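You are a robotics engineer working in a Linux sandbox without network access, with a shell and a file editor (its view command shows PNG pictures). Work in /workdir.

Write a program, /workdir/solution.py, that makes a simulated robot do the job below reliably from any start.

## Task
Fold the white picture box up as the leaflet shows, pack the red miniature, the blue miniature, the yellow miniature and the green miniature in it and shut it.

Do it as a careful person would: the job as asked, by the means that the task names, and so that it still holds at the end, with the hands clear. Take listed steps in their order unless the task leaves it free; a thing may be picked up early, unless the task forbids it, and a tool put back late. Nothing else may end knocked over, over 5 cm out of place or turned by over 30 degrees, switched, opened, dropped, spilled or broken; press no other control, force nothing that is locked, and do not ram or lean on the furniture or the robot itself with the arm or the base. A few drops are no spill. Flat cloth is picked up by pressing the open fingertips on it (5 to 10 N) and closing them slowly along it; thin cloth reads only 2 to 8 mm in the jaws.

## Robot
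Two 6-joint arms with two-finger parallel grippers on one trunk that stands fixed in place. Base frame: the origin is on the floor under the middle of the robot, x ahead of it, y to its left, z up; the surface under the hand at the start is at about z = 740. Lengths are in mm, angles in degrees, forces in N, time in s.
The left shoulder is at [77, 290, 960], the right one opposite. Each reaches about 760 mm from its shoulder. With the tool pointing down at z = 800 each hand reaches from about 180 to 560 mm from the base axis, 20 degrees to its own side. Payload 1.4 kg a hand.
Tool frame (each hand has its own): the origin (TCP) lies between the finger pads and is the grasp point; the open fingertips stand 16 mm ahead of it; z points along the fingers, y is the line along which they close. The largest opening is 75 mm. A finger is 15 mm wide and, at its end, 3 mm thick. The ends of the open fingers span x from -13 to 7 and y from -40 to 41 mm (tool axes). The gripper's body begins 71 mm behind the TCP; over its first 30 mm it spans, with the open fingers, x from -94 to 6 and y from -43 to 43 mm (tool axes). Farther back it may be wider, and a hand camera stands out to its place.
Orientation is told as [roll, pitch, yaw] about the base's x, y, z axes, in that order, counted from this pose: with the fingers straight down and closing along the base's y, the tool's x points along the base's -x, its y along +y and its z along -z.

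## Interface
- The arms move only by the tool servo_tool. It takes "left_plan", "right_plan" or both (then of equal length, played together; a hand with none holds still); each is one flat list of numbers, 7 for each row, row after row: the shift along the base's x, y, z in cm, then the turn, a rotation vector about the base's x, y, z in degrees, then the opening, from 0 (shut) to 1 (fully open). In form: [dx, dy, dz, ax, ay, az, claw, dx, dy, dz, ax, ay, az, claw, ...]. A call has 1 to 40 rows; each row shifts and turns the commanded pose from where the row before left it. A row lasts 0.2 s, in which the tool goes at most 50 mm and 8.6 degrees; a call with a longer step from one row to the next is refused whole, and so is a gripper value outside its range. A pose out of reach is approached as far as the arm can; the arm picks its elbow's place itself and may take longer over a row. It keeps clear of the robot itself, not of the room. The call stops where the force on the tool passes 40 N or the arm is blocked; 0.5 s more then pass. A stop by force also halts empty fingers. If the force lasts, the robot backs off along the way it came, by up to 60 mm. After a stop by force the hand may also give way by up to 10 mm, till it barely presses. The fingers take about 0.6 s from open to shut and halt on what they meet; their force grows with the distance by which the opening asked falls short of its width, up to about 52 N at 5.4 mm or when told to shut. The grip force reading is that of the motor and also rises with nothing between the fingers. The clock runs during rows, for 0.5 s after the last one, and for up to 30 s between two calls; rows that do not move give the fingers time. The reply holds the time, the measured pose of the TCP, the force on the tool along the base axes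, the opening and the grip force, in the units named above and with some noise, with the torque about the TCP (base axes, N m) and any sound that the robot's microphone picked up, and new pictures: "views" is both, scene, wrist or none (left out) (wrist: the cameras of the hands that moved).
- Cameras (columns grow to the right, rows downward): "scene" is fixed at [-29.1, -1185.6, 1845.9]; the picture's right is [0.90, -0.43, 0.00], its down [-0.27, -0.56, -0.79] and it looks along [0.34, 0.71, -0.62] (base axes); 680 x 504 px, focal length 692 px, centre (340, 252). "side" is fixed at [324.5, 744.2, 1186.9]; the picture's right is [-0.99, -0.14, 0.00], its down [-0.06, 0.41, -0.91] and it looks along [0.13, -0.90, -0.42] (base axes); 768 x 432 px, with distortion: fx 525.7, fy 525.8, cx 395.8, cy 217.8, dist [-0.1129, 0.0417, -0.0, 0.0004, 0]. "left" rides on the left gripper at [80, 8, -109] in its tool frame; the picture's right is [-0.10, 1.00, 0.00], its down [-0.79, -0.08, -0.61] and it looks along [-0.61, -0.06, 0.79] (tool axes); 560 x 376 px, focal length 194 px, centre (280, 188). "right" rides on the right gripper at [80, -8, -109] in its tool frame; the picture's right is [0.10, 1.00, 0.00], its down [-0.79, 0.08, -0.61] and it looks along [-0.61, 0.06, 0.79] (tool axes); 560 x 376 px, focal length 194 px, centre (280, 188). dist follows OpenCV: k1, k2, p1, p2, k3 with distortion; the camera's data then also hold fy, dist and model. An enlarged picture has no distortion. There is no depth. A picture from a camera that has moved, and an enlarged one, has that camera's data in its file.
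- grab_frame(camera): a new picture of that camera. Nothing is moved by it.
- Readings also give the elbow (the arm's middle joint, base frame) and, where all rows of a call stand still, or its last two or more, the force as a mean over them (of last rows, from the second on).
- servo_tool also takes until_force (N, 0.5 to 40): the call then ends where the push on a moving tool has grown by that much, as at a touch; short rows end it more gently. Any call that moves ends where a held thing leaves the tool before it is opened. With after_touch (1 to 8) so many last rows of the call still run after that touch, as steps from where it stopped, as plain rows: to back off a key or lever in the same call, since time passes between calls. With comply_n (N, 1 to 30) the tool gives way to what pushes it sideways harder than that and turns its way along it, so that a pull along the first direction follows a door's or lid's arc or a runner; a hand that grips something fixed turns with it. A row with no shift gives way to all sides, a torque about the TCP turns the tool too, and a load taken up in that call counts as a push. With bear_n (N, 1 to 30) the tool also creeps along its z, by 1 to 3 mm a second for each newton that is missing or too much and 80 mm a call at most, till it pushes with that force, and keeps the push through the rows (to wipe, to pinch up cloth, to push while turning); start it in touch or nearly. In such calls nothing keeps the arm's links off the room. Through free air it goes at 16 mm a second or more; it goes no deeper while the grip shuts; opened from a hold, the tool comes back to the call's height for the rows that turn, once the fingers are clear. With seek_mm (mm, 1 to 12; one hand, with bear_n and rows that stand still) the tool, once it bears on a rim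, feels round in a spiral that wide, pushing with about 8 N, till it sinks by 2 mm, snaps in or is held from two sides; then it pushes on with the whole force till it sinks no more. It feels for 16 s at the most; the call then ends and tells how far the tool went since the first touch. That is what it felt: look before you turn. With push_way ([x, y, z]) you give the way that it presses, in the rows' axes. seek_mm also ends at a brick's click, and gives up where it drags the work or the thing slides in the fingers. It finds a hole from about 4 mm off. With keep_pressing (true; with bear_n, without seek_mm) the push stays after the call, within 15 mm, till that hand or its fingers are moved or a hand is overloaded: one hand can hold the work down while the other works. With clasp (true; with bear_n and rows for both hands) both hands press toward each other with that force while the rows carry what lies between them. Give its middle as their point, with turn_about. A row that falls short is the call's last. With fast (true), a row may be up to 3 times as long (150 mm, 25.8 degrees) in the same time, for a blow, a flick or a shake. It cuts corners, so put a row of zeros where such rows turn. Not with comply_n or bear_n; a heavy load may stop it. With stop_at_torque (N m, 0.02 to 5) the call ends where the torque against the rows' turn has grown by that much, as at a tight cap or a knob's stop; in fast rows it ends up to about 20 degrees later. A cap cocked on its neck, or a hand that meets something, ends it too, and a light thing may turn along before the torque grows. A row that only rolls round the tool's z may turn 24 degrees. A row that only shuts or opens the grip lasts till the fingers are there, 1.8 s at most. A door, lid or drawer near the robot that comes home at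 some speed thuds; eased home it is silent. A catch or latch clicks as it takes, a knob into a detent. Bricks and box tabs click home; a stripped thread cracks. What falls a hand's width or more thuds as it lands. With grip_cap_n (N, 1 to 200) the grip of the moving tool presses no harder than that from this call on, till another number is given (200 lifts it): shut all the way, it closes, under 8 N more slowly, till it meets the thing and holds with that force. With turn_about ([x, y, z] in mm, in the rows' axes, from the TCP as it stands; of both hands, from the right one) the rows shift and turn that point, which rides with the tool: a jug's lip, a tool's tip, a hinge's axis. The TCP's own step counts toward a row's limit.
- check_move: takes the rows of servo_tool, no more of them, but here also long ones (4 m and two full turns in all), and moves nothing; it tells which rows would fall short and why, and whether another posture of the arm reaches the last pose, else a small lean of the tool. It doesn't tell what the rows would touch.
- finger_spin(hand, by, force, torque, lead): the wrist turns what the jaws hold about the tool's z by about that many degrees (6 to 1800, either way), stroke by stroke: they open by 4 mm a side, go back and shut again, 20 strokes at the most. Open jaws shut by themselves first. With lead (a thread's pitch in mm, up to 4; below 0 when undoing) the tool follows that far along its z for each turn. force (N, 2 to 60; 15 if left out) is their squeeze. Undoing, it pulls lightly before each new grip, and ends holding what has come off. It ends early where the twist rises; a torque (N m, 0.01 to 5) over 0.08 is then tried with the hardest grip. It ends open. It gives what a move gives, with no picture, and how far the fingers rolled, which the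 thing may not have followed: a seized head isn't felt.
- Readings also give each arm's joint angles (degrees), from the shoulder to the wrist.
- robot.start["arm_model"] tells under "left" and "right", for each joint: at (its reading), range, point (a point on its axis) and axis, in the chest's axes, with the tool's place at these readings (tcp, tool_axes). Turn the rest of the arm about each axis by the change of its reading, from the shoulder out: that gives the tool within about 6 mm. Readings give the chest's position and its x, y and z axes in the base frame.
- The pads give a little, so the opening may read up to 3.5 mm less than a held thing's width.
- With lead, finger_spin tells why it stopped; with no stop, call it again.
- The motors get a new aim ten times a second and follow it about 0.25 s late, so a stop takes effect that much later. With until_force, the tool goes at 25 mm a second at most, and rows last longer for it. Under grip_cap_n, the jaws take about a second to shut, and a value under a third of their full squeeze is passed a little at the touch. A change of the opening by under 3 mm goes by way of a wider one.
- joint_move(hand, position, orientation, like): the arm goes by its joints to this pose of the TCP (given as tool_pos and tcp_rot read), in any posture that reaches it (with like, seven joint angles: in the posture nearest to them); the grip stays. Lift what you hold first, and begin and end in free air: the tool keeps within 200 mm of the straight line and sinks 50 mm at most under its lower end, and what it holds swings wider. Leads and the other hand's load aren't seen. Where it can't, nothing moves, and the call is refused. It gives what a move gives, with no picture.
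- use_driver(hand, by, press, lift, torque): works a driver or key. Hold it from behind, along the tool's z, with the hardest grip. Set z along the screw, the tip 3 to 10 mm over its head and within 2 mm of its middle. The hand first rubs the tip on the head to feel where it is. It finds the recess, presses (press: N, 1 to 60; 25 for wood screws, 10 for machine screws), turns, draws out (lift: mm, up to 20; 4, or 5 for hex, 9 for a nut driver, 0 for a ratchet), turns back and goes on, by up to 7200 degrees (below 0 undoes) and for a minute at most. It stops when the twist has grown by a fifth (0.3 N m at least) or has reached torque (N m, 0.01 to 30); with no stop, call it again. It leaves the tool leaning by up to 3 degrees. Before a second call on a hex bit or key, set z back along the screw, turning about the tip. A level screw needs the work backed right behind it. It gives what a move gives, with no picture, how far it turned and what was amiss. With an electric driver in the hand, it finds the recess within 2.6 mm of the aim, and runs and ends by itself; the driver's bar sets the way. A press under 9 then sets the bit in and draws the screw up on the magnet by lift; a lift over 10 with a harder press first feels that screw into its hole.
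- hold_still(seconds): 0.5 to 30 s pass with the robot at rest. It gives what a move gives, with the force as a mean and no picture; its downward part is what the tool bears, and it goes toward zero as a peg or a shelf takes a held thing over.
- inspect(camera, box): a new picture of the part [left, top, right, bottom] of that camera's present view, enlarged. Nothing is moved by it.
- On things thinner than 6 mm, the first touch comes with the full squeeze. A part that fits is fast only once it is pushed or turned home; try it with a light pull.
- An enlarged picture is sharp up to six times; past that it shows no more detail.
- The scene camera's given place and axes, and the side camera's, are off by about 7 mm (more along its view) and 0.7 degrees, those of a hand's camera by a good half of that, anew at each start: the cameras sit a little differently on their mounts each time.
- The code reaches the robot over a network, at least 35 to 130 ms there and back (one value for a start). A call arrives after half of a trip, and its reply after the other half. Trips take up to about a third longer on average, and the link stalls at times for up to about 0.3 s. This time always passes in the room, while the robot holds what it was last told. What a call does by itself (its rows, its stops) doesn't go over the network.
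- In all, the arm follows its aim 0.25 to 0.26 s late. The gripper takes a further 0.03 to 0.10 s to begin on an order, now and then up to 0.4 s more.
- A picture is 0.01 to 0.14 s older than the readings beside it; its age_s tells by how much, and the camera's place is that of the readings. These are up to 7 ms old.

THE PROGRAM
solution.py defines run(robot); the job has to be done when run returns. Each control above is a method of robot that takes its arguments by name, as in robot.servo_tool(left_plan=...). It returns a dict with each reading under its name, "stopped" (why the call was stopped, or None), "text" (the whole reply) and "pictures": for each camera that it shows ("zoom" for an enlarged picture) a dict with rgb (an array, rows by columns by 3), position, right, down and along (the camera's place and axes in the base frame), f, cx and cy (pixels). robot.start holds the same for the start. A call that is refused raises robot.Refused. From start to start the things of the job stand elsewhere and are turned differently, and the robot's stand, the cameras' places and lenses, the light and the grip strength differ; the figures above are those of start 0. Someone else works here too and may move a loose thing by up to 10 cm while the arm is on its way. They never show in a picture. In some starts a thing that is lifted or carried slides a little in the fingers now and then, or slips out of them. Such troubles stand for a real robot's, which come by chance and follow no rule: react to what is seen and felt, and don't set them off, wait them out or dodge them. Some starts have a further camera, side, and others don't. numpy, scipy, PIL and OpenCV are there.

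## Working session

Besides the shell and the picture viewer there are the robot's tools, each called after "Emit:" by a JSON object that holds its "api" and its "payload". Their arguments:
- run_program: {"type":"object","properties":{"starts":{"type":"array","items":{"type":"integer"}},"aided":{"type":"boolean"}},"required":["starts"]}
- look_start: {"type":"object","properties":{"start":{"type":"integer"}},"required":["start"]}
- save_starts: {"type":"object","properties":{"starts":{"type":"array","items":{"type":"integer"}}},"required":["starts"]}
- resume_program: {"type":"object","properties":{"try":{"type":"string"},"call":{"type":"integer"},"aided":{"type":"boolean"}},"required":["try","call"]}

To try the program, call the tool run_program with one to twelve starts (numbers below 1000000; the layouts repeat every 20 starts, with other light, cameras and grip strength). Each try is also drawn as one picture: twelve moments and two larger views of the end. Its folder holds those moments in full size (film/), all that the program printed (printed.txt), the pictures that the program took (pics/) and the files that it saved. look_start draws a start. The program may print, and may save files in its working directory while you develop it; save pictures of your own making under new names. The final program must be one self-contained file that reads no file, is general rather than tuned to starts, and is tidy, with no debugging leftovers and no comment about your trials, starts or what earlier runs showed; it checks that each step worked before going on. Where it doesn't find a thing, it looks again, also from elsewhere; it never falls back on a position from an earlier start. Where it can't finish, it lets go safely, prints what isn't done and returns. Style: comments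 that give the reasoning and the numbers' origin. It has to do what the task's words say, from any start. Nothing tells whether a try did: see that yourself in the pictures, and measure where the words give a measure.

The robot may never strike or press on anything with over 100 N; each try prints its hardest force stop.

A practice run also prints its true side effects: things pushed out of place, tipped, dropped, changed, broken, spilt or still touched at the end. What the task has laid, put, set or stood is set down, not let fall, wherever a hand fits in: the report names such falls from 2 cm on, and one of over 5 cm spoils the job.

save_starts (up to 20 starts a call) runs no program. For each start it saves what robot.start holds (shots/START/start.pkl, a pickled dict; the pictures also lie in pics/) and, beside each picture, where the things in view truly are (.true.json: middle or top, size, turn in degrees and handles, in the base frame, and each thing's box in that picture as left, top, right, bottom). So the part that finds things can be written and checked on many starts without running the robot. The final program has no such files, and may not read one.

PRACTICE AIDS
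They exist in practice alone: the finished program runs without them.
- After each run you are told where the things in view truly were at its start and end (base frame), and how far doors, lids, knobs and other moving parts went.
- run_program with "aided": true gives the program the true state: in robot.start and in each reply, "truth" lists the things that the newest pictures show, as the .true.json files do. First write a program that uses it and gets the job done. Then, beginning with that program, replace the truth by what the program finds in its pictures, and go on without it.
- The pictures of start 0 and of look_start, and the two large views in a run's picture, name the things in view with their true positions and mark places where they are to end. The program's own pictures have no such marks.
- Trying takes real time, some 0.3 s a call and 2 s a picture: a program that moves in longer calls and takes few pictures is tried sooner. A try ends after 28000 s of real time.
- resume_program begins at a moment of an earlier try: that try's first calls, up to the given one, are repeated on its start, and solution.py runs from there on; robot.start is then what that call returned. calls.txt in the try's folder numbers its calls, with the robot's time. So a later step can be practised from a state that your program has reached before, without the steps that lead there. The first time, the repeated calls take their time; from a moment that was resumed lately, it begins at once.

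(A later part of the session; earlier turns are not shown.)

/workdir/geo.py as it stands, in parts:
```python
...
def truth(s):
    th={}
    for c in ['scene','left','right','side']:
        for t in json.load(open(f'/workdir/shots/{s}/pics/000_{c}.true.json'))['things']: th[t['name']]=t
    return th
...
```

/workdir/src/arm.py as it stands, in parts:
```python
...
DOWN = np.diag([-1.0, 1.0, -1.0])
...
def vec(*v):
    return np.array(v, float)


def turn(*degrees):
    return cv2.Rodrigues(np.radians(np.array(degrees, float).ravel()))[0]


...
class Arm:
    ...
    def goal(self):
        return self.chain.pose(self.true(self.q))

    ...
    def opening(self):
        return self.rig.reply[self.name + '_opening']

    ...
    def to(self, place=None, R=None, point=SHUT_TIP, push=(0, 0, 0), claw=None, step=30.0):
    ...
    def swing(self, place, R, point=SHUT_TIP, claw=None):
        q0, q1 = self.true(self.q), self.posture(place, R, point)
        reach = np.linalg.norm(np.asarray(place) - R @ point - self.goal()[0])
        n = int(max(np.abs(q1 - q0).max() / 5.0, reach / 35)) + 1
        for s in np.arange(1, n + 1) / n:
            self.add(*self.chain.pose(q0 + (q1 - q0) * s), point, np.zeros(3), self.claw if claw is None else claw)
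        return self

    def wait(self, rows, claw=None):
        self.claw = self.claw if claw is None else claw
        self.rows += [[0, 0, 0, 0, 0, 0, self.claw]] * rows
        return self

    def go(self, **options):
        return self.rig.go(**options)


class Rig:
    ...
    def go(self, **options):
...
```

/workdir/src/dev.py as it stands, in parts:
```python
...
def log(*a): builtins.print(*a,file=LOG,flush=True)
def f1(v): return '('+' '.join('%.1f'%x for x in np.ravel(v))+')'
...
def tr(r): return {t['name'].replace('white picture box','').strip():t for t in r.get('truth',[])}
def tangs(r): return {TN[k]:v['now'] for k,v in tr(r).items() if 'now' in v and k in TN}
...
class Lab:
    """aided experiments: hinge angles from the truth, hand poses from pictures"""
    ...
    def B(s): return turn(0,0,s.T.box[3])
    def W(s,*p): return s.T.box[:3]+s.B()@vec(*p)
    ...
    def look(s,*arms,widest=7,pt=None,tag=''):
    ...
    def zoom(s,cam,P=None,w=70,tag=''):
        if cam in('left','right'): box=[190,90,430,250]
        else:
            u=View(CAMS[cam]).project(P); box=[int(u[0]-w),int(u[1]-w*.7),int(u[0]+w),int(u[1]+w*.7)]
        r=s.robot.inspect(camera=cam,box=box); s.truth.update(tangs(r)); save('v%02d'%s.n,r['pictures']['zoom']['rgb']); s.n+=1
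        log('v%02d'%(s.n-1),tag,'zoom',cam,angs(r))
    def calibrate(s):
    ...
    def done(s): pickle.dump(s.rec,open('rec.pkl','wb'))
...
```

Emit:
{"api": "run_program", "payload": {"starts": [5], "aided": true}}

```text
start 5: the program ran to its end; ended at 31 s after 31 calls; force stops 1, the hardest at 40 N; side effects: none; picture: runs/026_start5/film.png
truly, at the start (base frame, mm): white picture box middle [312.0, 2.0, 741.0], turned -174.0 degrees; red miniature middle [540.0, 29.0, 754.0], turned -92.0 degrees; white picture box inside top [312.0, 1.0, 743.0], turned -174.0 degrees; blue miniature middle [533.0, -53.0, 754.0], turned -97.0 degrees; yellow miniature middle [526.0, -135.0, 754.0], turned -94.0 degrees; green miniature middle [519.0, -216.0, 754.0], turned -98.0 degrees; white picture box front wall middle [299.0, 118.0, 741.0], turned to -0.0 degrees (shut 90.0, open 0.0); white picture box lid middle [336.0, -224.0, 741.0], turned to 0.0 degrees (shut 90.0, open 0.0); white picture box wall top middle [297.0, 141.0, 741.0], turned to 0.0 degrees (shut 90.0, open 0.0); white picture box inner wall middle [294.0, 163.0, 741.0], turned to 0.0 degrees (shut 90.0, open 0.0); white picture box left lid wing middle [438.0, -215.0, 741.0], turned to 0.0 degrees (shut 90.0, open 0.0); white picture box left front ear middle [409.0, 131.0, 741.0], turned to 0.0 degrees (shut 90.0, open 0.0); white picture box lid flap middle [348.0, -330.0, 741.0], turned to 0.0 degrees (shut 90.0, open 0.0); white picture box back wall middle [324.0, -113.0, 741.0], turned to -0.0 degrees (shut 90.0, open 0.0); white picture box right lid wing middle [235.0, -237.0, 741.0], turned to 0.0 degrees (shut 90.0, open 0.0); white picture box right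 front ear middle [189.0, 107.0, 741.0], turned to 0.0 degrees (shut 90.0, open 0.0)
truly, at the end (base frame, mm): white picture box middle [311.0, 2.0, 741.0], turned -174.0 degrees; red miniature middle [540.0, 29.0, 754.0], turned -92.0 degrees; white picture box inside top [312.0, 0.0, 743.0], turned -174.0 degrees; blue miniature middle [533.0, -53.0, 754.0], turned -97.0 degrees; yellow miniature middle [526.0, -135.0, 754.0], turned -94.0 degrees; green miniature middle [519.0, -216.0, 754.0], turned -98.0 degrees; white picture box left side middle [422.0, 14.0, 742.0], turned to 0.3 degrees (shut 90.0, open 0.0); white picture box left back ear middle [434.0, -101.0, 742.0], turned to 0.2 degrees (shut 90.0, open 0.0); white picture box left front ear middle [409.0, 131.0, 742.0], turned to 0.0 degrees (shut 90.0, open 0.0); white picture box back wall middle [324.0, -114.0, 742.0], turned to 0.0 degrees (shut 90.0, open 0.0); white picture box front wall middle [299.0, 117.0, 742.0], turned to 0.2 degrees (shut 90.0, open 0.0); white picture box lid flap middle [348.0, -330.0, 741.0], turned to 0.0 degrees (shut 90.0, open 0.0); drying board middle [529.0, -94.0, 743.0], turned -95.0 degrees; white picture box wall top middle [296.0, 140.0, 742.0], turned to -0.0 degrees (shut 90.0, open 0.0); white picture box inner wall middle [294.0, 162.0, 742.0], turned to -0.0 degrees (shut 90.0, open 0.0); white picture box right side middle [201.0, -10.0, 742.0], turned to 0.0 degrees (shut 90.0, open 0.0)
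truly, parts that move: white picture box front wall turns from 90 (shut) to 0 (open) degrees: -0 at the start, -0 to 0.2 on the way, 0.2 at the end; white picture box lid turns from 90 (shut) to 0 (open) degrees: 0 at the start, 0 to 0 on the way, 0 at the end; white picture box wall top turns from 90 (shut) to 0 (open) degrees: 0 at the start, 0 to 0 on the way, -0 at the end; white picture box inner wall turns from 90 (shut) to 0 (open) degrees: 0 at the start, 0 to 0 on the way, -0 at the end; white picture box left lid wing turns from 90 (shut) to 0 (open) degrees: 0 at the start, 0 to 0 on the way, 0 at the end; white picture box left front ear turns from 90 (shut) to 0 (open) degrees: 0 at the start, 0 to 0 on the way, 0 at the end; white picture box lid flap turns from 90 (shut) to 0 (open) degrees: 0 at the start, 0 to 0 on the way, 0 at the end; white picture box back wall turns from 90 (shut) to 0 (open) degrees: -0 at the start, -0 to 0.2 on the way, 0 at the end
```

```bash
cd /workdir; tail -n +4 $(./last 5)/log.txt | grep -v '^  >> $' | cut -c1-200 | head -40
```

```text
v06  l fit 233/238 (304.4 3.9 740.3 6.3) tip (57.4 0.6 62.5) op 75.0 F (-4.2 4.8 0.7) |  box (312.0 2.0 741.0) 6.0 t0
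down ang 0.0 op 74.8 g 0.1 A (55.9 -1.6 -1.6) roll -2.4 F (0.9 -0.6 23.3)
pinch ang 0.2 op 68.8 g 11.3 A (59.2 -1.5 -1.7) roll -2.6 F (-1.0 0.8 23.8)
3 ang 9.2 op 68.4 g 10.0 A (58.8 -1.8 -1.6) roll 2.5 F (4.2 -3.1 19.4)
  >> stopped in row 2 (left hand): the force on the tool passed its limit at 40 N (the readings are from after the stop); the commanded pose is now the measured one
8 ang 0.3 op 63.4 g 0.2 A (62.6 -0.4 2.5) roll 3.2 F (0.2 -0.0 0.9)
14 ang 0.3 op 62.8 g 0.1 A (60.1 -2.6 -1.2) roll 13.4 F (2.8 -0.6 21.6)
20 ang 0.3 op 57.2 g 0.2 A (59.8 -2.8 -1.2) roll 19.1 F (2.1 -0.8 22.1)
25 ang 0.3 op 52.4 g 0.0 A (59.5 -2.9 -1.6) roll 23.4 F (0.4 -1.2 22.6)
30 ang 0.3 op 47.6 g 0.1 A (59.2 -2.5 -1.7) roll 28.0 F (1.7 -2.4 21.6)
v07  l fit 82/82 (301.9 2.4 739.6 6.6) tip (64.7 0.3 2.4) op 47.6 F (1.7 -2.4 21.6) |  box (312.0 2.0 741.0) 6.0 t0
v08  zoom scene  box (312.0 2.0 741.0) 6.0 t0
v09  l fit 232/236 (303.1 4.4 739.3 6.4) tip (51.4 -2.3 67.3) op 75.0 F (-5.4 5.4 0.8) |  box (311.0 2.0 741.0) 6.0 t0
```

```bash
cd /workdir; cat > src/e.py <<'E'
def run(robot):
    s=Lab(robot); s.calibrate(); L,Rt,g,W=s.L,s.R,s.g,s.W
    def ang(a,name):
        r=robot.inspect(camera=a.name,box=[100,20,460,260]); s.truth.update(tangs(r)); return tangs(r).get(name,0)
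    def fold(arm,name,H,u,ell,a,yaw,mode,press=22,cap=15):
        H,u=vec(*H,3),vec(*u,0); ax=np.cross(u,vec(0,0,1))
        R0=turn(0,0,yaw)@DOWN; sg=np.sign(R0[:,1]@u)
        Rl=lambda roll:s.B()@turn(ax*roll)@R0
        A=lambda op:vec(0,-sg*(op/2+1),16)
        op=min(75,a+ell+4); P=(0,0,-press); at=H-u*(a+1); r0=-np.degrees(3/op)
        def st(tag):
            o.append('%s: %.1f op%.1f g%.1f'%(tag,ang(arm,name),arm.opening(),g.reply[arm.name+'_grasp_force']))
        o=[]
        arm.swing(W(*(at+(0,0,50))),Rl(r0),A(op),claw=op/75).go(grip_cap_n=200); s.look(arm,pt=A(op))
        arm.to(W(*(at+(0,0,11))),point=A(op)).to(W(*at),Rl(r0),point=A(op),step=3).to(point=vec(0,0,16),push=P).go()
        t=arm.opening()-4-2.5
        if mode=='cap': arm.wait(1,claw=0).go(grip_cap_n=cap)
        else: arm.wait(1,claw=t/75).go()
        st('pinch'); op=arm.opening()
        for k,roll in enumerate((0,3,6,10,14,18,22,26,30)):
            if mode=='ramp': t-=.35
            arm.to(R=Rl(roll),point=A(op),push=P,step=2,claw=t/75 if mode=='ramp' else None)
            ok=arm.go(grip_cap_n=cap+.1*k+.1) if mode=='cap' else arm.go()
            st(roll)
            if not ok or arm.opening()<op-12: break
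        arm.wait(1,claw=min(1,(op+8)/75)).go(grip_cap_n=200); arm.to(step=3).to(W(*(at+(0,0,60))),Rl(0),point=A(op)).go(); st('free')
        log(name,mode,a,' | '.join(o))
    Rt.swing(vec(300,-350,900),DOWN)
    fold(L,'side+',(91.5,0),(1,0),39,10,-90,'cap')
    L.swing(vec(300,300,900),DOWN).go()
    fold(Rt,'wing+',(87.5,-240),(1,0),30.5,8,90,'fixed')
    fold(Rt,'flap',(0,-318.4),(0,-1),32.6,10,0,'ramp')
    s.done()
E
./mk 5
```

```text
dry ok
```

Emit:
{"api": "run_program", "payload": {"starts": [5], "aided": true}}

```text
start 5: the program ran to its end; ended at 82 s after 80 calls; force stops 0; side effects: none; picture: runs/027_start5/film.png
truly, at the start (base frame, mm): white picture box middle [312.0, 2.0, 741.0], turned -174.0 degrees; red miniature middle [540.0, 29.0, 754.0], turned -92.0 degrees; white picture box inside top [312.0, 1.0, 743.0], turned -174.0 degrees; blue miniature middle [533.0, -53.0, 754.0], turned -97.0 degrees; yellow miniature middle [526.0, -135.0, 754.0], turned -94.0 degrees; green miniature middle [519.0, -216.0, 754.0], turned -98.0 degrees; white picture box front wall middle [299.0, 118.0, 741.0], turned to -0.0 degrees (shut 90.0, open 0.0); white picture box lid middle [336.0, -224.0, 741.0], turned to 0.0 degrees (shut 90.0, open 0.0); white picture box wall top middle [297.0, 141.0, 741.0], turned to 0.0 degrees (shut 90.0, open 0.0); white picture box inner wall middle [294.0, 163.0, 741.0], turned to 0.0 degrees (shut 90.0, open 0.0); white picture box left lid wing middle [438.0, -215.0, 741.0], turned to 0.0 degrees (shut 90.0, open 0.0); white picture box left front ear middle [409.0, 131.0, 741.0], turned to 0.0 degrees (shut 90.0, open 0.0); white picture box lid flap middle [348.0, -330.0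, 741.0], turned to 0.0 degrees (shut 90.0, open 0.0); white picture box back wall middle [324.0, -113.0, 741.0], turned to -0.0 degrees (shut 90.0, open 0.0); white picture box right lid wing middle [235.0, -237.0, 741.0], turned to 0.0 degrees (shut 90.0, open 0.0); white picture box right front ear middle [189.0, 107.0, 741.0], turned to 0.0 degrees (shut 90.0, open 0.0)
truly, at the end (base frame, mm): white picture box middle [316.0, 2.0, 742.0], turned -174.0 degrees; red miniature middle [540.0, 29.0, 754.0], turned -92.0 degrees; white picture box inside top [317.0, 0.0, 743.0], turned -174.0 degrees; blue miniature middle [533.0, -53.0, 754.0], turned -97.0 degrees; yellow miniature middle [526.0, -135.0, 754.0], turned -94.0 degrees; green miniature middle [519.0, -216.0, 754.0], turned -98.0 degrees; white picture box lid flap middle [352.0, -330.0, 744.0], turned to 10.3 degrees (shut 90.0, open 0.0); white picture box lid middle [341.0, -224.0, 741.0], turned to 0.1 degrees (shut 90.0, open 0.0); white picture box right lid wing middle [240.0, -238.0, 742.0], turned to 0.2 degrees (shut 90.0, open 0.0); white picture box left lid wing middle [442.0, -216.0, 742.0], turned to 1.4 degrees (shut 90.0, open 0.0); white picture box inner wall middle [299.0, 162.0, 742.0], turned to -0.0 degrees (shut 90.0, open 0.0); white picture box back wall middle [329.0, -114.0, 742.0], turned to -0.1 degrees (shut 90.0, open 0.0); white picture box wall top middle [301.0, 140.0, 742.0], turned to -0.0 degrees (shut 90.0, open 0.0); white picture box right back ear middle [219.0, -125.0, 742.0], turned to 0.0 degrees (shut 90.0, open 0.0); white picture box left back ear middle [439.0, -101.0, 742.0], turned to 0.2 degrees (shut 90.0, open 0.0); white picture box front wall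 middle [304.0, 117.0, 742.0], turned to 0.1 degrees (shut 90.0, open 0.0)
truly, parts that move: white picture box front wall turns from 90 (shut) to 0 (open) degrees: -0 at the start, -0 to 0.1 on the way, 0.1 at the end; white picture box lid turns from 90 (shut) to 0 (open) degrees: 0 at the start, 0 to 0.2 on the way, 0.1 at the end; white picture box wall top turns from 90 (shut) to 0 (open) degrees: 0 at the start, 0 to 0 on the way, -0 at the end; white picture box inner wall turns from 90 (shut) to 0 (open) degrees: 0 at the start, 0 to 0 on the way, -0 at the end; white picture box left lid wing turns from 90 (shut) to 0 (open) degrees: 0 at the start, 0 to 4.6 on the way, 1.4 at the end; white picture box left front ear turns from 90 (shut) to 0 (open) degrees: 0 at the start, 0 to 0 on the way, 0 at the end; white picture box lid flap turns from 90 (shut) to 0 (open) degrees: 0 at the start, 0 to 28.9 on the way, 10.3 at the end; white picture box back wall turns from 90 (shut) to 0 (open) degrees: -0 at the start, -0.3 to 0.1 on the way, -0.1 at the end
```

```bash
cd /workdir; tail -n +4 $(./last 5)/log.txt | grep -v '^  >> $' | cut -c1-500 | head -40
```

```text
v06  l fit 247/254 (304.7 4.2 740.2 6.4) tip (79.7 0.3 55.5) op 53.0 F (-3.9 4.2 0.3) |  box (312.0 2.0 741.0) 6.0 t0
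side+ cap 10 pinch: 0.0 op48.0 g10.6 | 0: 3.6 op47.8 g10.9 | 3: 6.9 op47.6 g10.2 | 6: 10.7 op47.4 g15.5 | 10: 15.0 op47.2 g14.0 | 14: 0.1 op24.4 g0.0 | free: 0.1 op56.0 g0.1
v07  r fit 199/206 (307.7 6.4 740.1 7.0) tip (73.4 -239.9 54.8) op 43.0 F (-1.7 -1.0 0.5) |  box (316.0 3.0 741.0) 6.0 t0
wing+ fixed 8 pinch: 0.1 op37.6 g5.6 | 0: 4.6 op37.4 g4.0 | 3: 1.6 op36.6 g0.0 | 6: 1.6 op36.4 g0.1 | 10: 1.6 op36.4 g0.0 | 14: 1.6 op36.2 g0.0 | 18: 1.6 op36.2 g0.0 | 22: 1.6 op36.0 g0.1 | 26: 1.6 op35.8 g0.0 | 30: 1.6 op35.8 g0.0 | free: 1.5 op45.8 g0.1
v08  r fit 226/234 (307.8 5.9 739.8 6.6) tip (1.4 -305.8 54.3) op 45.8 F (1.2 0.6 -1.1) | wing+=2 box (316.0 3.0 742.0) 6.0 t0
flap ramp 10 pinch: 0.6 op41.0 g14.2 | 0: 5.4 op40.8 g12.9 | 3: 8.9 op40.8 g12.9 | 6: 13.1 op40.4 g11.1 | 10: 18.8 op40.0 g8.9 | 14: 24.0 op38.8 g9.6 | 18: 28.9 op38.4 g6.9 | 22: 10.3 op36.4 g0.2 | 26: 10.3 op36.4 g0.0 | 30: 10.3 op34.8 g0.0 | free: 10.3 op48.8 g0.1
```

```bash
cd /workdir
cat > src/e.py <<'E'
def run(robot):
    s=Lab(robot); s.calibrate(); L,Rt,g,W=s.L,s.R,s.g,s.W
    def ang(a,name):
        r=robot.inspect(camera=a.name,box=[100,20,460,260]); s.truth.update(tangs(r)); return tangs(r).get(name,0)
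    def fold(arm,name,H,u,ell,a,yaw,F,press=22,top=36):
        H,u=vec(*H,3),vec(*u,0); ax=np.cross(u,vec(0,0,1))
        R0=turn(0,0,yaw)@DOWN; sg=np.sign(R0[:,1]@u)
        Rl=lambda roll:s.B()@turn(ax*roll)@R0
        A=lambda op:vec(0,-sg*(op/2+1),16)
        op=min(75,a+ell+4); P=(0,0,-press); at=H-u*(a+1); r0=-np.degrees(3/op)
        G=lambda:g.reply[arm.name+'_grasp_force']
        def st(tag):
            o.append('%s: %.1f op%.1f/%.1f g%.1f'%(tag,ang(arm,name),arm.opening(),arm.claw*75,G()))
        o=[]
        arm.swing(W(*(at+(0,0,50))),Rl(r0),A(op),claw=op/75).go(grip_cap_n=200); s.look(arm,pt=A(op))
        arm.to(W(*(at+(0,0,11))),point=A(op)).to(W(*at),Rl(r0),point=A(op),step=3).to(point=vec(0,0,16),push=P).go()
        t=arm.opening()-4-2.5
        arm.wait(1,claw=t/75).go()
        st('pinch'); op=arm.opening()
        span=lambda roll:(lambda r:a*np.cos(r)+np.sqrt(ell**2-(a*np.sin(r))**2))(np.radians(roll-r0))
        last=r0
        for k,roll in enumerate(range(-1,top,3)):
            t-=span(last)-span(roll)+np.clip((F-G())/9,-.3,1); last=roll
            ok=arm.to(R=Rl(roll),point=A(op),push=P,step=2,claw=t/75).go()
            st(roll)
            if not ok or G()<1: break
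        arm.wait(1,claw=min(1,(op+8)/75)).go(grip_cap_n=200); arm.to(step=3).to(W(*(at+(0,0,60))),Rl(0),point=A(op)).go(); st('free')
        log(name,F,a,' | '.join(o))
    Rt.swing(vec(300,-350,900),DOWN)
    fold(L,'side+',(91.5,0),(1,0),39,16,-90,18)
    L.swing(vec(300,300,900),DOWN).go()
    fold(Rt,'wing+',(87.5,-240),(1,0),30.5,12,90,14)
    fold(Rt,'flap',(0,-318.4),(0,-1),32.6,12,0,14)
    s.done()
E
./mk 5
```

```text
dry ok
```

Emit:
{"api": "run_program", "payload": {"starts": [5], "aided": true}}

```text
start 5: the program ran to its end; ended at 64 s after 62 calls; force stops 0; side effects: none; picture: runs/028_start5/film.png
truly, at the start (base frame, mm): white picture box middle [312.0, 2.0, 741.0], turned -174.0 degrees; red miniature middle [540.0, 29.0, 754.0], turned -92.0 degrees; white picture box inside top [312.0, 1.0, 743.0], turned -174.0 degrees; blue miniature middle [533.0, -53.0, 754.0], turned -97.0 degrees; yellow miniature middle [526.0, -135.0, 754.0], turned -94.0 degrees; green miniature middle [519.0, -216.0, 754.0], turned -98.0 degrees; white picture box front wall middle [299.0, 118.0, 741.0], turned to -0.0 degrees (shut 90.0, open 0.0); white picture box lid middle [336.0, -224.0, 741.0], turned to 0.0 degrees (shut 90.0, open 0.0); white picture box wall top middle [297.0, 141.0, 741.0], turned to 0.0 degrees (shut 90.0, open 0.0); white picture box inner wall middle [294.0, 163.0, 741.0], turned to 0.0 degrees (shut 90.0, open 0.0); white picture box left lid wing middle [438.0, -215.0, 741.0], turned to 0.0 degrees (shut 90.0, open 0.0); white picture box left front ear middle [409.0, 131.0, 741.0], turned to 0.0 degrees (shut 90.0, open 0.0); white picture box lid flap middle [348.0, -330.0, 741.0], turned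 to 0.0 degrees (shut 90.0, open 0.0); white picture box back wall middle [324.0, -113.0, 741.0], turned to -0.0 degrees (shut 90.0, open 0.0); white picture box right lid wing middle [235.0, -237.0, 741.0], turned to 0.0 degrees (shut 90.0, open 0.0); white picture box right front ear middle [189.0, 107.0, 741.0], turned to 0.0 degrees (shut 90.0, open 0.0)
truly, at the end (base frame, mm): white picture box middle [311.0, 1.0, 742.0], turned -174.0 degrees; red miniature middle [540.0, 29.0, 754.0], turned -92.0 degrees; white picture box inside top [311.0, 0.0, 743.0], turned -174.0 degrees; blue miniature middle [533.0, -53.0, 754.0], turned -97.0 degrees; yellow miniature middle [526.0, -135.0, 754.0], turned -94.0 degrees; green miniature middle [519.0, -216.0, 754.0], turned -98.0 degrees; white picture box lid flap middle [346.0, -330.0, 745.0], turned to 11.5 degrees (shut 90.0, open 0.0); white picture box lid middle [335.0, -225.0, 741.0], turned to 0.1 degrees (shut 90.0, open 0.0); white picture box right lid wing middle [234.0, -238.0, 742.0], turned to 0.2 degrees (shut 90.0, open 0.0); white picture box left lid wing middle [437.0, -216.0, 742.0], turned to 0.4 degrees (shut 90.0, open 0.0); white picture box inner wall middle [294.0, 162.0, 742.0], turned to -0.0 degrees (shut 90.0, open 0.0); white picture box back wall middle [323.0, -114.0, 742.0], turned to -0.1 degrees (shut 90.0, open 0.0); white picture box wall top middle [296.0, 140.0, 742.0], turned to -0.0 degrees (shut 90.0, open 0.0); white picture box right back ear middle [213.0, -125.0, 742.0], turned to 0.1 degrees (shut 90.0, open 0.0); white picture box left back ear middle [433.0, -102.0, 742.0], turned to 0.1 degrees (shut 90.0, open 0.0); white picture box front wall middle [299.0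, 117.0, 742.0], turned to 0.5 degrees (shut 90.0, open 0.0)
truly, parts that move: white picture box front wall turns from 90 (shut) to 0 (open) degrees: -0 at the start, -0 to 0.5 on the way, 0.5 at the end; white picture box lid turns from 90 (shut) to 0 (open) degrees: 0 at the start, -0.2 to 0.2 on the way, 0.1 at the end; white picture box wall top turns from 90 (shut) to 0 (open) degrees: 0 at the start, 0 to 0 on the way, -0 at the end; white picture box inner wall turns from 90 (shut) to 0 (open) degrees: 0 at the start, 0 to 0 on the way, -0 at the end; white picture box left lid wing turns from 90 (shut) to 0 (open) degrees: 0 at the start, 0 to 0.4 on the way, 0.4 at the end; white picture box left front ear turns from 90 (shut) to 0 (open) degrees: 0 at the start, 0 to 0 on the way, -0 at the end; white picture box lid flap turns from 90 (shut) to 0 (open) degrees: 0 at the start, 0 to 32.2 on the way, 11.5 at the end; white picture box back wall turns from 90 (shut) to 0 (open) degrees: -0 at the start, -0.3 to 0.2 on the way, -0.1 at the end
```

```bash
cd /workdir; tail -n +4 $(./last 5)/log.txt | grep -v '^  >> $' | cut -c1-700 | head -40
```

```text
v06  l fit 244/250 (304.6 4.3 740.2 6.5) tip (74.1 0.4 55.8) op 59.0 F (-7.1 7.9 0.3) |  box (312.0 2.0 741.0) 6.0 t0
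side+ 18 16 pinch: 0.2 op54.0/52.3 g12.1 | -1: 2.2 op54.0/51.6 g11.4 | 2: 6.3 op53.6/50.8 g15.7 | 5: 10.4 op53.4/50.4 g14.8 | 8: 0.3 op49.2/49.9 g0.0 | free: 0.3 op62.2/62.0 g0.0
v07  r fit 224/231 (305.6 5.4 740.0 6.7) tip (75.5 -238.3 54.2) op 47.0 F (-7.8 -1.4 -0.5) |  box (311.0 2.0 741.0) 6.0 t0
wing+ 14 12 pinch: 0.1 op41.2/40.3 g2.5 | -1: 0.2 op39.8/39.3 g0.0 | free: 0.3 op48.8/49.2 g0.1
v08  r fit 223/232 (304.2 5.5 740.1 6.3) tip (2.4 -303.2 54.7) op 48.8 F (3.1 -0.3 -1.1) |  box (311.0 2.0 742.0) 6.0 t0
flap 14 12 pinch: 0.3 op44.8/42.3 g12.6 | -1: 3.1 op44.8/42.1 g11.4 | 2: 7.7 op44.4/41.8 g15.9 | 5: 11.8 op44.2/41.9 g14.4 | 8: 15.7 op43.8/41.8 g13.4 | 11: 20.6 op43.6/41.5 g11.3 | 14: 24.3 op42.0/41.0 g9.0 | 17: 28.9 op41.6/40.2 g6.1 | 20: 32.2 op39.8/39.0 g6.7 | 23: 11.5 op38.0/37.8 g0.0 | free: 11.5 op53.0/52.8 g0.0
```

```bash
cd /workdir
cat > src/e.py <<'E'
def run(robot):
    s=Lab(robot); s.calibrate(); L,Rt,g,W=s.L,s.R,s.g,s.W
    def ang(a,name):
        r=robot.inspect(camera=a.name,box=[100,20,460,260]); s.truth.update(tangs(r)); return tangs(r).get(name,0)
    def fold(arm,name,H,u,ell,a,yaw,F,press=22,top=36,th0=0,pitch=0):
        H,u=vec(*H,3),vec(*u,0); ax=np.cross(u,vec(0,0,1))
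        R0=turn(0,0,yaw)@DOWN; sg=np.sign(R0[:,1]@u)
        Rl=lambda roll:s.B()@turn(u*pitch*max(roll,0))@turn(ax*roll)@R0
        A=lambda op:vec(0,-sg*(op/2+1),16)
        c=np.cos(np.radians(th0)); e=ell*np.sin(np.radians(th0))
        op=min(75,a+ell*c+5); P=(0,0,-press); at=H-u*(a+1); r0=-np.degrees(3/op) if th0<8 else 0
        G=lambda:g.reply[arm.name+'_grasp_force']
        def st(tag):
            o.append('%s: %.1f op%.1f/%.1f g%.1f'%(tag,ang(arm,name),arm.opening(),arm.claw*75,G()))
        o=[]
        arm.swing(W(*(at+(0,0,60))),Rl(r0),A(op),claw=op/75).go(grip_cap_n=200); s.look(arm,pt=A(op))
        arm.to(W(*(at+(0,0,11))),point=A(op)).to(W(*at),Rl(r0),point=A(op),step=3).to(point=vec(0,0,16) if th0<8 else A(op),push=P).go()
        t=arm.opening()-6.5
        arm.wait(1,claw=t/75).go(); st('pinch')
        for _ in range(5):
            if G()>F*.7: break
            t-=1.2; arm.to(push=P,claw=t/75).wait(1).go(); st('more')
        op=arm.opening()
        span=lambda roll:(lambda r:a*np.cos(r)+np.sqrt(max(0,ell**2-(a*np.sin(r)+e)**2)))(np.radians(roll-r0))
        last=r0
        for k,roll in enumerate(range(int(r0)+3,top,4)):
            t-=span(last)-span(roll)+np.clip((F-G())/9,-.3,1); last=roll
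            ok=arm.to(R=Rl(roll),point=A(op),push=P,step=2,claw=t/75).go()
            st(roll)
            if not ok or G()<.5: break
        arm.wait(1,claw=min(1,(op+8)/75)).go(); arm.to(step=3).to(W(*(at+(0,0,60))),Rl(0),point=A(op)).go(); st('free')
        log(name,F,a,' | '.join(o))
    Rt.swing(vec(300,-350,900),DOWN)
    # friction: both tips on the base
    L.swing(W(0,0,50),s.B()@DOWN,claw=.8).go(); s.look(L)
    L.to(W(0,0,12)).to(W(0,0,3),step=3).to(push=(0,0,-20)).go(); o=[]
    for op in (56,55,54,53,52,51,50): L.to(push=(0,0,-20),claw=op/75).wait(1).go(); o.append('%.1f/%.1f g%.1f Fz%.0f'%(L.opening(),op,g.reply['left_grasp_force'],g.reply['left_force'][2]))
    log(' | '.join(o)); L.to(step=3).to(W(0,0,50)).go()
    X=108
    fold(L,'ear+',(X,93.5),(0,1),50,18,0,8,top=32,pitch=-.3)
    th=s.truth.get('ear+',25)
    if th>10: fold(L,'ear+',(X+3,93.5),(0,1),50,10,0,6,top=32,th0=th,pitch=-.3,press=15)
    if s.truth.get('ear+',50)>35:
        A=lambda op=75:vec(0,-op/2-1,16)
        Rl=lambda roll,pitch=0:s.B()@turn(0,pitch,0)@turn(roll,0,0)@DOWN
        X=108
        L.to(W(X,88,60),Rl(0,5),A(50),claw=50/75).to(W(X,88,12),point=A(50)).to(W(X,88,3),point=A(50),step=3).to(push=(0,0,-10)).go(); s.look(L,pt=A(50))
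        for op,roll in ((35,5),(28,10),(20,10),(10,5),(0,0)):
            L.to(W(X,90,3),Rl(roll,5),A(op),push=(0,0,-10),claw=op/75,step=3).go(grip_cap_n=15); log(op,roll,L.opening(),g.reply['left_grasp_force'],ang(L,'ear+'))
        L.to(W(X,93.5,3),Rl(0,5),push=(0,0,-4),step=3).go(grip_cap_n=200); s.look(L); s.zoom('scene',W(X,100,0))
        p,R=L.goal(); hinge=R.T@(W(91.5,93.5,1.4)-p)
        for pitch in (-2,-8,-15,-25,-35):
            L.to(W(91.5,93.5,1.4),Rl(0,pitch),hinge,push=(0,0,-8),step=4).go(); log(pitch,L.opening(),f1(g.reply['left_wrist_torque']),ang(L,'side+'),s.truth.get('ear+'))
        s.look(L); s.zoom('scene',W(X,100,0))
        L.wait(1,claw=.3).to(step=3).to(W(60,93,80)).go(); s.look(L); s.zoom('scene',W(X,100,0))
    s.done()
E
./mk 5
```

```text
dry ok
```

Emit:
{"api": "run_program", "payload": {"starts": [5], "aided": true}}

```text
start 5: the program ran to its end; ended at 40 s after 36 calls; force stops 0; side effects: none; picture: runs/029_start5/film.png
truly, at the start (base frame, mm): white picture box middle [312.0, 2.0, 741.0], turned -174.0 degrees; red miniature middle [540.0, 29.0, 754.0], turned -92.0 degrees; white picture box inside top [312.0, 1.0, 743.0], turned -174.0 degrees; blue miniature middle [533.0, -53.0, 754.0], turned -97.0 degrees; yellow miniature middle [526.0, -135.0, 754.0], turned -94.0 degrees; green miniature middle [519.0, -216.0, 754.0], turned -98.0 degrees; white picture box front wall middle [299.0, 118.0, 741.0], turned to -0.0 degrees (shut 90.0, open 0.0); white picture box lid middle [336.0, -224.0, 741.0], turned to 0.0 degrees (shut 90.0, open 0.0); white picture box wall top middle [297.0, 141.0, 741.0], turned to 0.0 degrees (shut 90.0, open 0.0); white picture box inner wall middle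 [294.0, 163.0, 741.0], turned to 0.0 degrees (shut 90.0, open 0.0); white picture box left lid wing middle [438.0, -215.0, 741.0], turned to 0.0 degrees (shut 90.0, open 0.0); white picture box left front ear middle [409.0, 131.0, 741.0], turned to 0.0 degrees (shut 90.0, open 0.0); white picture box lid flap middle [348.0, -330.0, 741.0], turned to 0.0 degrees (shut 90.0, open 0.0); white picture box back wall middle [324.0, -113.0, 741.0], turned to -0.0 degrees (shut 90.0, open 0.0); white picture box right lid wing middle [235.0, -237.0, 741.0], turned to 0.0 degrees (shut 90.0, open 0.0); white picture box right front ear middle [189.0, 107.0, 741.0], turned to 0.0 degrees (shut 90.0, open 0.0)
truly, at the end (base frame, mm): white picture box middle [312.0, 6.0, 742.0], turned -174.0 degrees; red miniature middle [540.0, 29.0, 754.0], turned -92.0 degrees; white picture box inside top [312.0, 4.0, 743.0], turned -174.0 degrees; blue miniature middle [533.0, -53.0, 754.0], turned -97.0 degrees; yellow miniature middle [526.0, -135.0, 754.0], turned -94.0 degrees; green miniature middle [519.0, -216.0, 754.0], turned -98.0 degrees; white picture box left front ear middle [409.0, 135.0, 742.0], turned to 0.2 degrees (shut 90.0, open 0.0); white picture box front wall middle [299.0, 121.0, 742.0], turned to 0.1 degrees (shut 90.0, open 0.0); white picture box left side middle [422.0, 18.0, 742.0], turned to 0.0 degrees (shut 90.0, open 0.0); white picture box wall top middle [296.0, 144.0, 742.0], turned to -0.0 degrees (shut 90.0, open 0.0); white picture box inner wall middle [294.0, 167.0, 742.0], turned to -0.0 degrees (shut 90.0, open 0.0); white picture box lid flap middle [349.0, -326.0, 741.0], turned to 0.0 degrees (shut 90.0, open 0.0); white picture box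 right lid wing middle [236.0, -234.0, 741.0], turned to 0.0 degrees (shut 90.0, open 0.0); white picture box lid middle [337.0, -220.0, 741.0], turned to 0.0 degrees (shut 90.0, open 0.0); white picture box right front ear middle [189.0, 110.0, 742.0], turned to 0.0 degrees (shut 90.0, open 0.0); white picture box left back ear middle [435.0, -97.0, 742.0], turned to 0.1 degrees (shut 90.0, open 0.0)
truly, parts that move: white picture box front wall turns from 90 (shut) to 0 (open) degrees: -0 at the start, -0 to 0.1 on the way, 0.1 at the end; white picture box lid turns from 90 (shut) to 0 (open) degrees: 0 at the start, -0.1 to 0 on the way, 0 at the end; white picture box wall top turns from 90 (shut) to 0 (open) degrees: 0 at the start, 0 to 0 on the way, -0 at the end; white picture box inner wall turns from 90 (shut) to 0 (open) degrees: 0 at the start, 0 to 0 on the way, -0 at the end; white picture box left lid wing turns from 90 (shut) to 0 (open) degrees: 0 at the start, 0 to 0 on the way, 0 at the end; white picture box left front ear turns from 90 (shut) to 0 (open) degrees: 0 at the start, 0 to 14.8 on the way, 0.2 at the end; white picture box lid flap turns from 90 (shut) to 0 (open) degrees: 0 at the start, 0 to 0 on the way, 0 at the end; white picture box back wall turns from 90 (shut) to 0 (open) degrees: -0 at the start, -0 to 0.1 on the way, 0 at the end
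```

```bash
cd /workdir; tail -n +4 $(./last 5)/log.txt | grep -v '^  >> $' | cut -c1-700 | head -40
```

```text
v06  l fit 239/254 (304.1 3.3 740.1 6.4) tip (-0.6 0.8 51.6) op 60.0 F (-3.1 4.0 0.5) |  box (312.0 2.0 741.0) 6.0 t0
56.4/56.0 g3.9 Fz20 | 56.4/55.0 g3.8 Fz22 | 54.8/54.0 g4.2 Fz21 | 54.8/53.0 g6.7 Fz20 | 52.8/52.0 g5.9 Fz20 | 52.6/51.0 g6.1 Fz20 | 50.8/50.0 g6.3 Fz21
v07  l fit 216/217 (303.8 4.4 740.2 6.2) tip (106.8 72.8 66.1) op 72.6 F (-2.6 2.1 0.1) |  box (312.0 4.0 741.0) 6.0 t0
ear+ 8 18 pinch: -0.0 op66.8/65.9 g7.6 | 1: 3.8 op66.8/65.8 g6.6 | 5: 9.7 op66.4/65.5 g5.7 | 9: 14.8 op66.0/65.0 g3.8 | 13: 0.2 op63.4/64.1 g0.1 | free: 0.2 op74.4/74.8 g0.0
```

```bash
cd /workdir; cp src/e.py src/e_ear.py; cat > src/e.py <<'E'
def run(robot):
    s=Lab(robot); s.calibrate(); L,Rt,g,W=s.L,s.R,s.g,s.W
    Rt.swing(vec(300,-350,900),DOWN)
    m=tr(robot.start)['red miniature']; c=vec(*m['centre'])+s.T.box[:3]-vec(*tr(robot.start)['']['centre'][:2],740)
    R=turn(0,-25,0)@turn(0,0,m['yaw']+90)@DOWN
    L.swing(c+vec(0,0,60),R,claw=60/75).go()
    def seq(tag,ops,rows=1,move=0,**k):
        o=[]
        for i,op in enumerate(ops):
            t=g.reply['time']; L.claw=op/75
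            L.rows+=[[0,0,move*(-1)**i,0,0,0,op/75]]*rows
            L.go(**k); o.append('%.2f:%.1f g%.1f t%.1f'%(op,L.opening(),g.reply['left_grasp_force'],g.reply['time']-t))
        log(tag,' | '.join(o))
    seq('air',np.arange(60,56.9,-.25),2,.02)
    seq('air still',np.arange(56.5,54,-.5),1)
    L.wait(1,claw=.9).to(c+vec(0,0,-4),step=5).go()
    seq('mini',[53,50]+list(np.arange(49.7,44,-.3)),2,.02)
    seq('back',np.arange(44.5,50,.6),2,.02)
    seq('open',[60]); seq('cap',[0,0,0],2,.02,grip_cap_n=8); seq('cap',[0,0],2,.02,grip_cap_n=14); seq('cap',[0],2,.02,grip_cap_n=18); seq('cap',[0,0],2,.02,grip_cap_n=10)
    L.wait(1,claw=.9).to(c+vec(0,0,60)).go()
E
./mk 5
```

```text
dry ok
```

Emit:
{"api": "run_program", "payload": {"starts": [5], "aided": true}}

```text
start 5: the program ran to its end; ended at 82 s after 71 calls; force stops 0; side effects: none; picture: runs/030_start5/film.png
truly, at the start (base frame, mm): white picture box middle [312.0, 2.0, 741.0], turned -174.0 degrees; red miniature middle [540.0, 29.0, 754.0], turned -92.0 degrees; white picture box inside top [312.0, 1.0, 743.0], turned -174.0 degrees; blue miniature middle [533.0, -53.0, 754.0], turned -97.0 degrees; yellow miniature middle [526.0, -135.0, 754.0], turned -94.0 degrees; green miniature middle [519.0, -216.0, 754.0], turned -98.0 degrees; white picture box front wall middle [299.0, 118.0, 741.0], turned to -0.0 degrees (shut 90.0, open 0.0); white picture box lid middle [336.0, -224.0, 741.0], turned to 0.0 degrees (shut 90.0, open 0.0); white picture box wall top middle [297.0, 141.0, 741.0], turned to 0.0 degrees (shut 90.0, open 0.0); white picture box inner wall middle [294.0, 163.0, 741.0], turned to 0.0 degrees (shut 90.0, open 0.0); white picture box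 left lid wing middle [438.0, -215.0, 741.0], turned to 0.0 degrees (shut 90.0, open 0.0); white picture box left front ear middle [409.0, 131.0, 741.0], turned to 0.0 degrees (shut 90.0, open 0.0); white picture box lid flap middle [348.0, -330.0, 741.0], turned to 0.0 degrees (shut 90.0, open 0.0); white picture box back wall middle [324.0, -113.0, 741.0], turned to -0.0 degrees (shut 90.0, open 0.0); white picture box right lid wing middle [235.0, -237.0, 741.0], turned to 0.0 degrees (shut 90.0, open 0.0); white picture box right front ear middle [189.0, 107.0, 741.0], turned to 0.0 degrees (shut 90.0, open 0.0)
truly, at the end (base frame, mm): white picture box middle [312.0, 2.0, 741.0], turned -174.0 degrees; red miniature middle [540.0, 27.0, 754.0], turned -92.0 degrees; white picture box inside top [312.0, 1.0, 743.0], turned -174.0 degrees; blue miniature middle [533.0, -53.0, 754.0], turned -97.0 degrees; yellow miniature middle [526.0, -135.0, 754.0], turned -94.0 degrees; green miniature middle [519.0, -216.0, 754.0], turned -98.0 degrees; white picture box left side middle [422.0, 14.0, 741.0], turned to 0.0 degrees (shut 90.0, open 0.0); drying board middle [529.0, -94.0, 743.0], turned -95.0 degrees; white picture box left front ear middle [409.0, 131.0, 741.0], turned to 0.0 degrees (shut 90.0, open 0.0); white picture box lid flap middle [348.0, -330.0, 741.0], turned to 0.0 degrees (shut 90.0, open 0.0); white picture box left back ear middle [434.0, -101.0, 741.0], turned to 0.0 degrees (shut 90.0, open 0.0); picture box leaflet middle [736.0, 0.0, 873.0], turned -80.0 degrees; white picture box right lid wing middle [235.0, -237.0, 741.0], turned to 0.0 degrees (shut 90.0, open 0.0); white picture box lid middle [336.0, -224.0, 741.0], turned to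 0.0 degrees (shut 90.0, open 0.0); white picture box left lid wing middle [438.0, -215.0, 741.0], turned to 0.0 degrees (shut 90.0, open 0.0); white picture box front wall middle [299.0, 118.0, 741.0], turned to -0.0 degrees (shut 90.0, open 0.0)
truly, parts that move: white picture box front wall turns from 90 (shut) to 0 (open) degrees: -0 at the start, -0 to -0 on the way, -0 at the end; white picture box lid turns from 90 (shut) to 0 (open) degrees: 0 at the start, 0 to 0 on the way, 0 at the end; white picture box wall top turns from 90 (shut) to 0 (open) degrees: 0 at the start, 0 to 0 on the way, 0 at the end; white picture box inner wall turns from 90 (shut) to 0 (open) degrees: 0 at the start, 0 to 0 on the way, 0 at the end; white picture box left lid wing turns from 90 (shut) to 0 (open) degrees: 0 at the start, 0 to 0 on the way, 0 at the end; white picture box left front ear turns from 90 (shut) to 0 (open) degrees: 0 at the start, 0 to 0 on the way, 0 at the end; white picture box lid flap turns from 90 (shut) to 0 (open) degrees: 0 at the start, 0 to 0 on the way, 0 at the end; white picture box back wall turns from 90 (shut) to 0 (open) degrees: -0 at the start, -0 to -0 on the way, -0 at the end
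```

```bash
cd /workdir; tail -n +4 $(./last 5)/log.txt | grep -v '^  >> $' | cut -c1-900 | head -40
```

```text
air 60.00:60.0 g0.1 t1.0 | 59.75:60.0 g0.1 t1.0 | 59.50:60.0 g0.0 t1.0 | 59.25:60.0 g0.0 t1.0 | 59.00:58.8 g0.1 t1.5 | 58.75:58.8 g0.1 t1.1 | 58.50:58.8 g0.1 t1.0 | 58.25:58.8 g0.1 t1.0 | 58.00:57.6 g0.0 t1.5 | 57.75:57.6 g0.1 t1.0 | 57.50:57.6 g0.0 t1.1 | 57.25:57.6 g0.1 t1.0 | 57.00:57.6 g0.0 t1.0
air still 56.50:56.8 g0.0 t1.0 | 56.00:56.8 g0.0 t0.8 | 55.50:55.6 g0.0 t1.0 | 55.00:55.6 g0.0 t0.8 | 54.50:54.6 g0.0 t1.3
  >> stopped in row 2 (left hand): the held thing left the tool; the commanded pose is now the measured one
mini 53.00:52.6 g0.3 t1.2 | 50.00:50.0 g2.2 t1.5 | 49.70:50.0 g1.9 t1.1 | 49.40:49.8 g3.2 t1.9 | 49.10:49.8 g3.9 t1.0 | 48.80:49.8 g5.8 t1.2 | 48.50:49.8 g5.9 t1.0 | 48.20:49.6 g10.2 t1.2 | 47.90:49.6 g10.2 t1.0 | 47.60:49.6 g15.9 t1.0 | 47.30:49.6 g16.4 t1.0 | 47.00:49.6 g16.7 t1.0 | 46.70:49.6 g16.0 t1.1 | 46.40:49.4 g22.6 t1.0 | 46.10:49.4 g22.6 t1.0 | 45.80:49.2 g28.3 t1.0 | 45.50:49.2 g28.4 t1.1 | 45.20:49.2 g28.3 t1.0 | 44.90:49.2 g28.2 t1.0 | 44.60:49.2 g34.7 t1.5 | 44.30:49.2 g34.2 t1.0 | 44.00:49.2 g34.4 t1.0
back 44.50:49.2 g34.4 t1.0 | 45.10:49.2 g34.4 t1.0 | 45.70:49.2 g29.4 t1.0 | 46.30:49.2 g23.8 t1.0 | 46.90:49.2 g23.6 t1.0 | 47.50:49.4 g18.2 t1.1 | 48.10:49.6 g12.9 t1.0 | 48.70:49.8 g6.7 t1.0 | 49.30:57.0 g5.9 t1.5 | 49.90:50.0 g2.7 t1.4
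open 60.00:60.0 g0.0 t0.8
cap 0.00:49.6 g10.0 t1.6 | 0.00:49.6 g10.0 t1.0 | 0.00:49.6 g10.0 t1.0
cap 0.00:49.6 g9.8 t1.0 | 0.00:49.6 g10.1 t1.0
cap 0.00:49.6 g16.3 t1.0
cap 0.00:49.6 g12.5 t1.0 | 0.00:49.6 g11.7 t1.1
```

```bash
cd /workdir
cat > src/e.py <<'E'
def run(robot):
    s=Lab(robot); s.calibrate(); L,Rt,g,W=s.L,s.R,s.g,s.W
    def ang(a,name):
        r=robot.inspect(camera=a.name,box=[100,20,460,260]); s.truth.update(tangs(r)); return tangs(r).get(name,0)
    def fold(arm,name,H,u,ell,a,yaw,deficit=4,press=30,top=26,th0=0,pitch=0):
        H,u=vec(*H,3),vec(*u,0); ax=np.cross(u,vec(0,0,1))
        R0=turn(0,0,yaw)@DOWN; sg=np.sign(R0[:,1]@u)
        Rl=lambda roll:s.B()@turn(u*pitch*max(roll,0))@turn(ax*roll)@R0
        A=lambda op:vec(0,-sg*(op/2+1),16)
        c=np.cos(np.radians(th0)); e=ell*np.sin(np.radians(th0))
        op=min(75,a+ell*c+4); P=(0,0,-press); at=H-u*(a+1); r0=-np.degrees(3/op) if th0<8 else 0
        G=lambda:g.reply[arm.name+'_grasp_force']
        def st(tag):
            o.append('%s: %.1f op%.1f/%.1f g%.1f F%.0f'%(tag,ang(arm,name),arm.opening(),arm.claw*75,G(),g.reply[arm.name+'_force'][2]))
        o=[]
        arm.swing(W(*(at+(0,0,60))),Rl(r0),A(op),claw=op/75).go(grip_cap_n=200); s.look(arm,pt=A(op))
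        arm.to(W(*(at+(0,0,11))),point=A(op)).to(W(*at),Rl(r0),point=A(op),step=3).to(point=vec(0,0,16) if th0<8 else A(op),push=P).go()
        t=arm.opening()-7
        arm.wait(1,claw=t/75).go(); st('pinch')
        for _ in range(4):
            if G()>9: break
            t-=2; arm.to(push=P,claw=t/75).wait(1).go(); st('more')
        op=arm.opening()
        for k,roll in enumerate(list(np.arange(r0+1,10,2))+list(range(12,top,3))):
            t=min(t,arm.opening()-deficit)
            ok=arm.to(R=Rl(roll),point=A(op),push=P,step=2,claw=t/75).go()
            st(round(roll))
            if not ok or G()<.5: break
        arm.wait(1,claw=min(1,(op+8)/75)).go(); arm.to(step=3).to(W(*(at+(0,0,60))),Rl(0),point=A(op)).go(); st('free')
        log(name,a,' | '.join(o))
    Rt.swing(vec(300,-350,900),DOWN)
    fold(L,'side+',(91.5,0),(1,0),39,32,-90)
    fold(L,'ear+',(108,93.5),(0,1),50,20,0,2.5,20,top=32,pitch=-.3)
    L.swing(vec(300,300,900),DOWN).go()
    fold(Rt,'wing+',(87.5,-240),(1,0),30.5,40,90)
    s.done()
E
./mk 5
```

```text
dry ok
```

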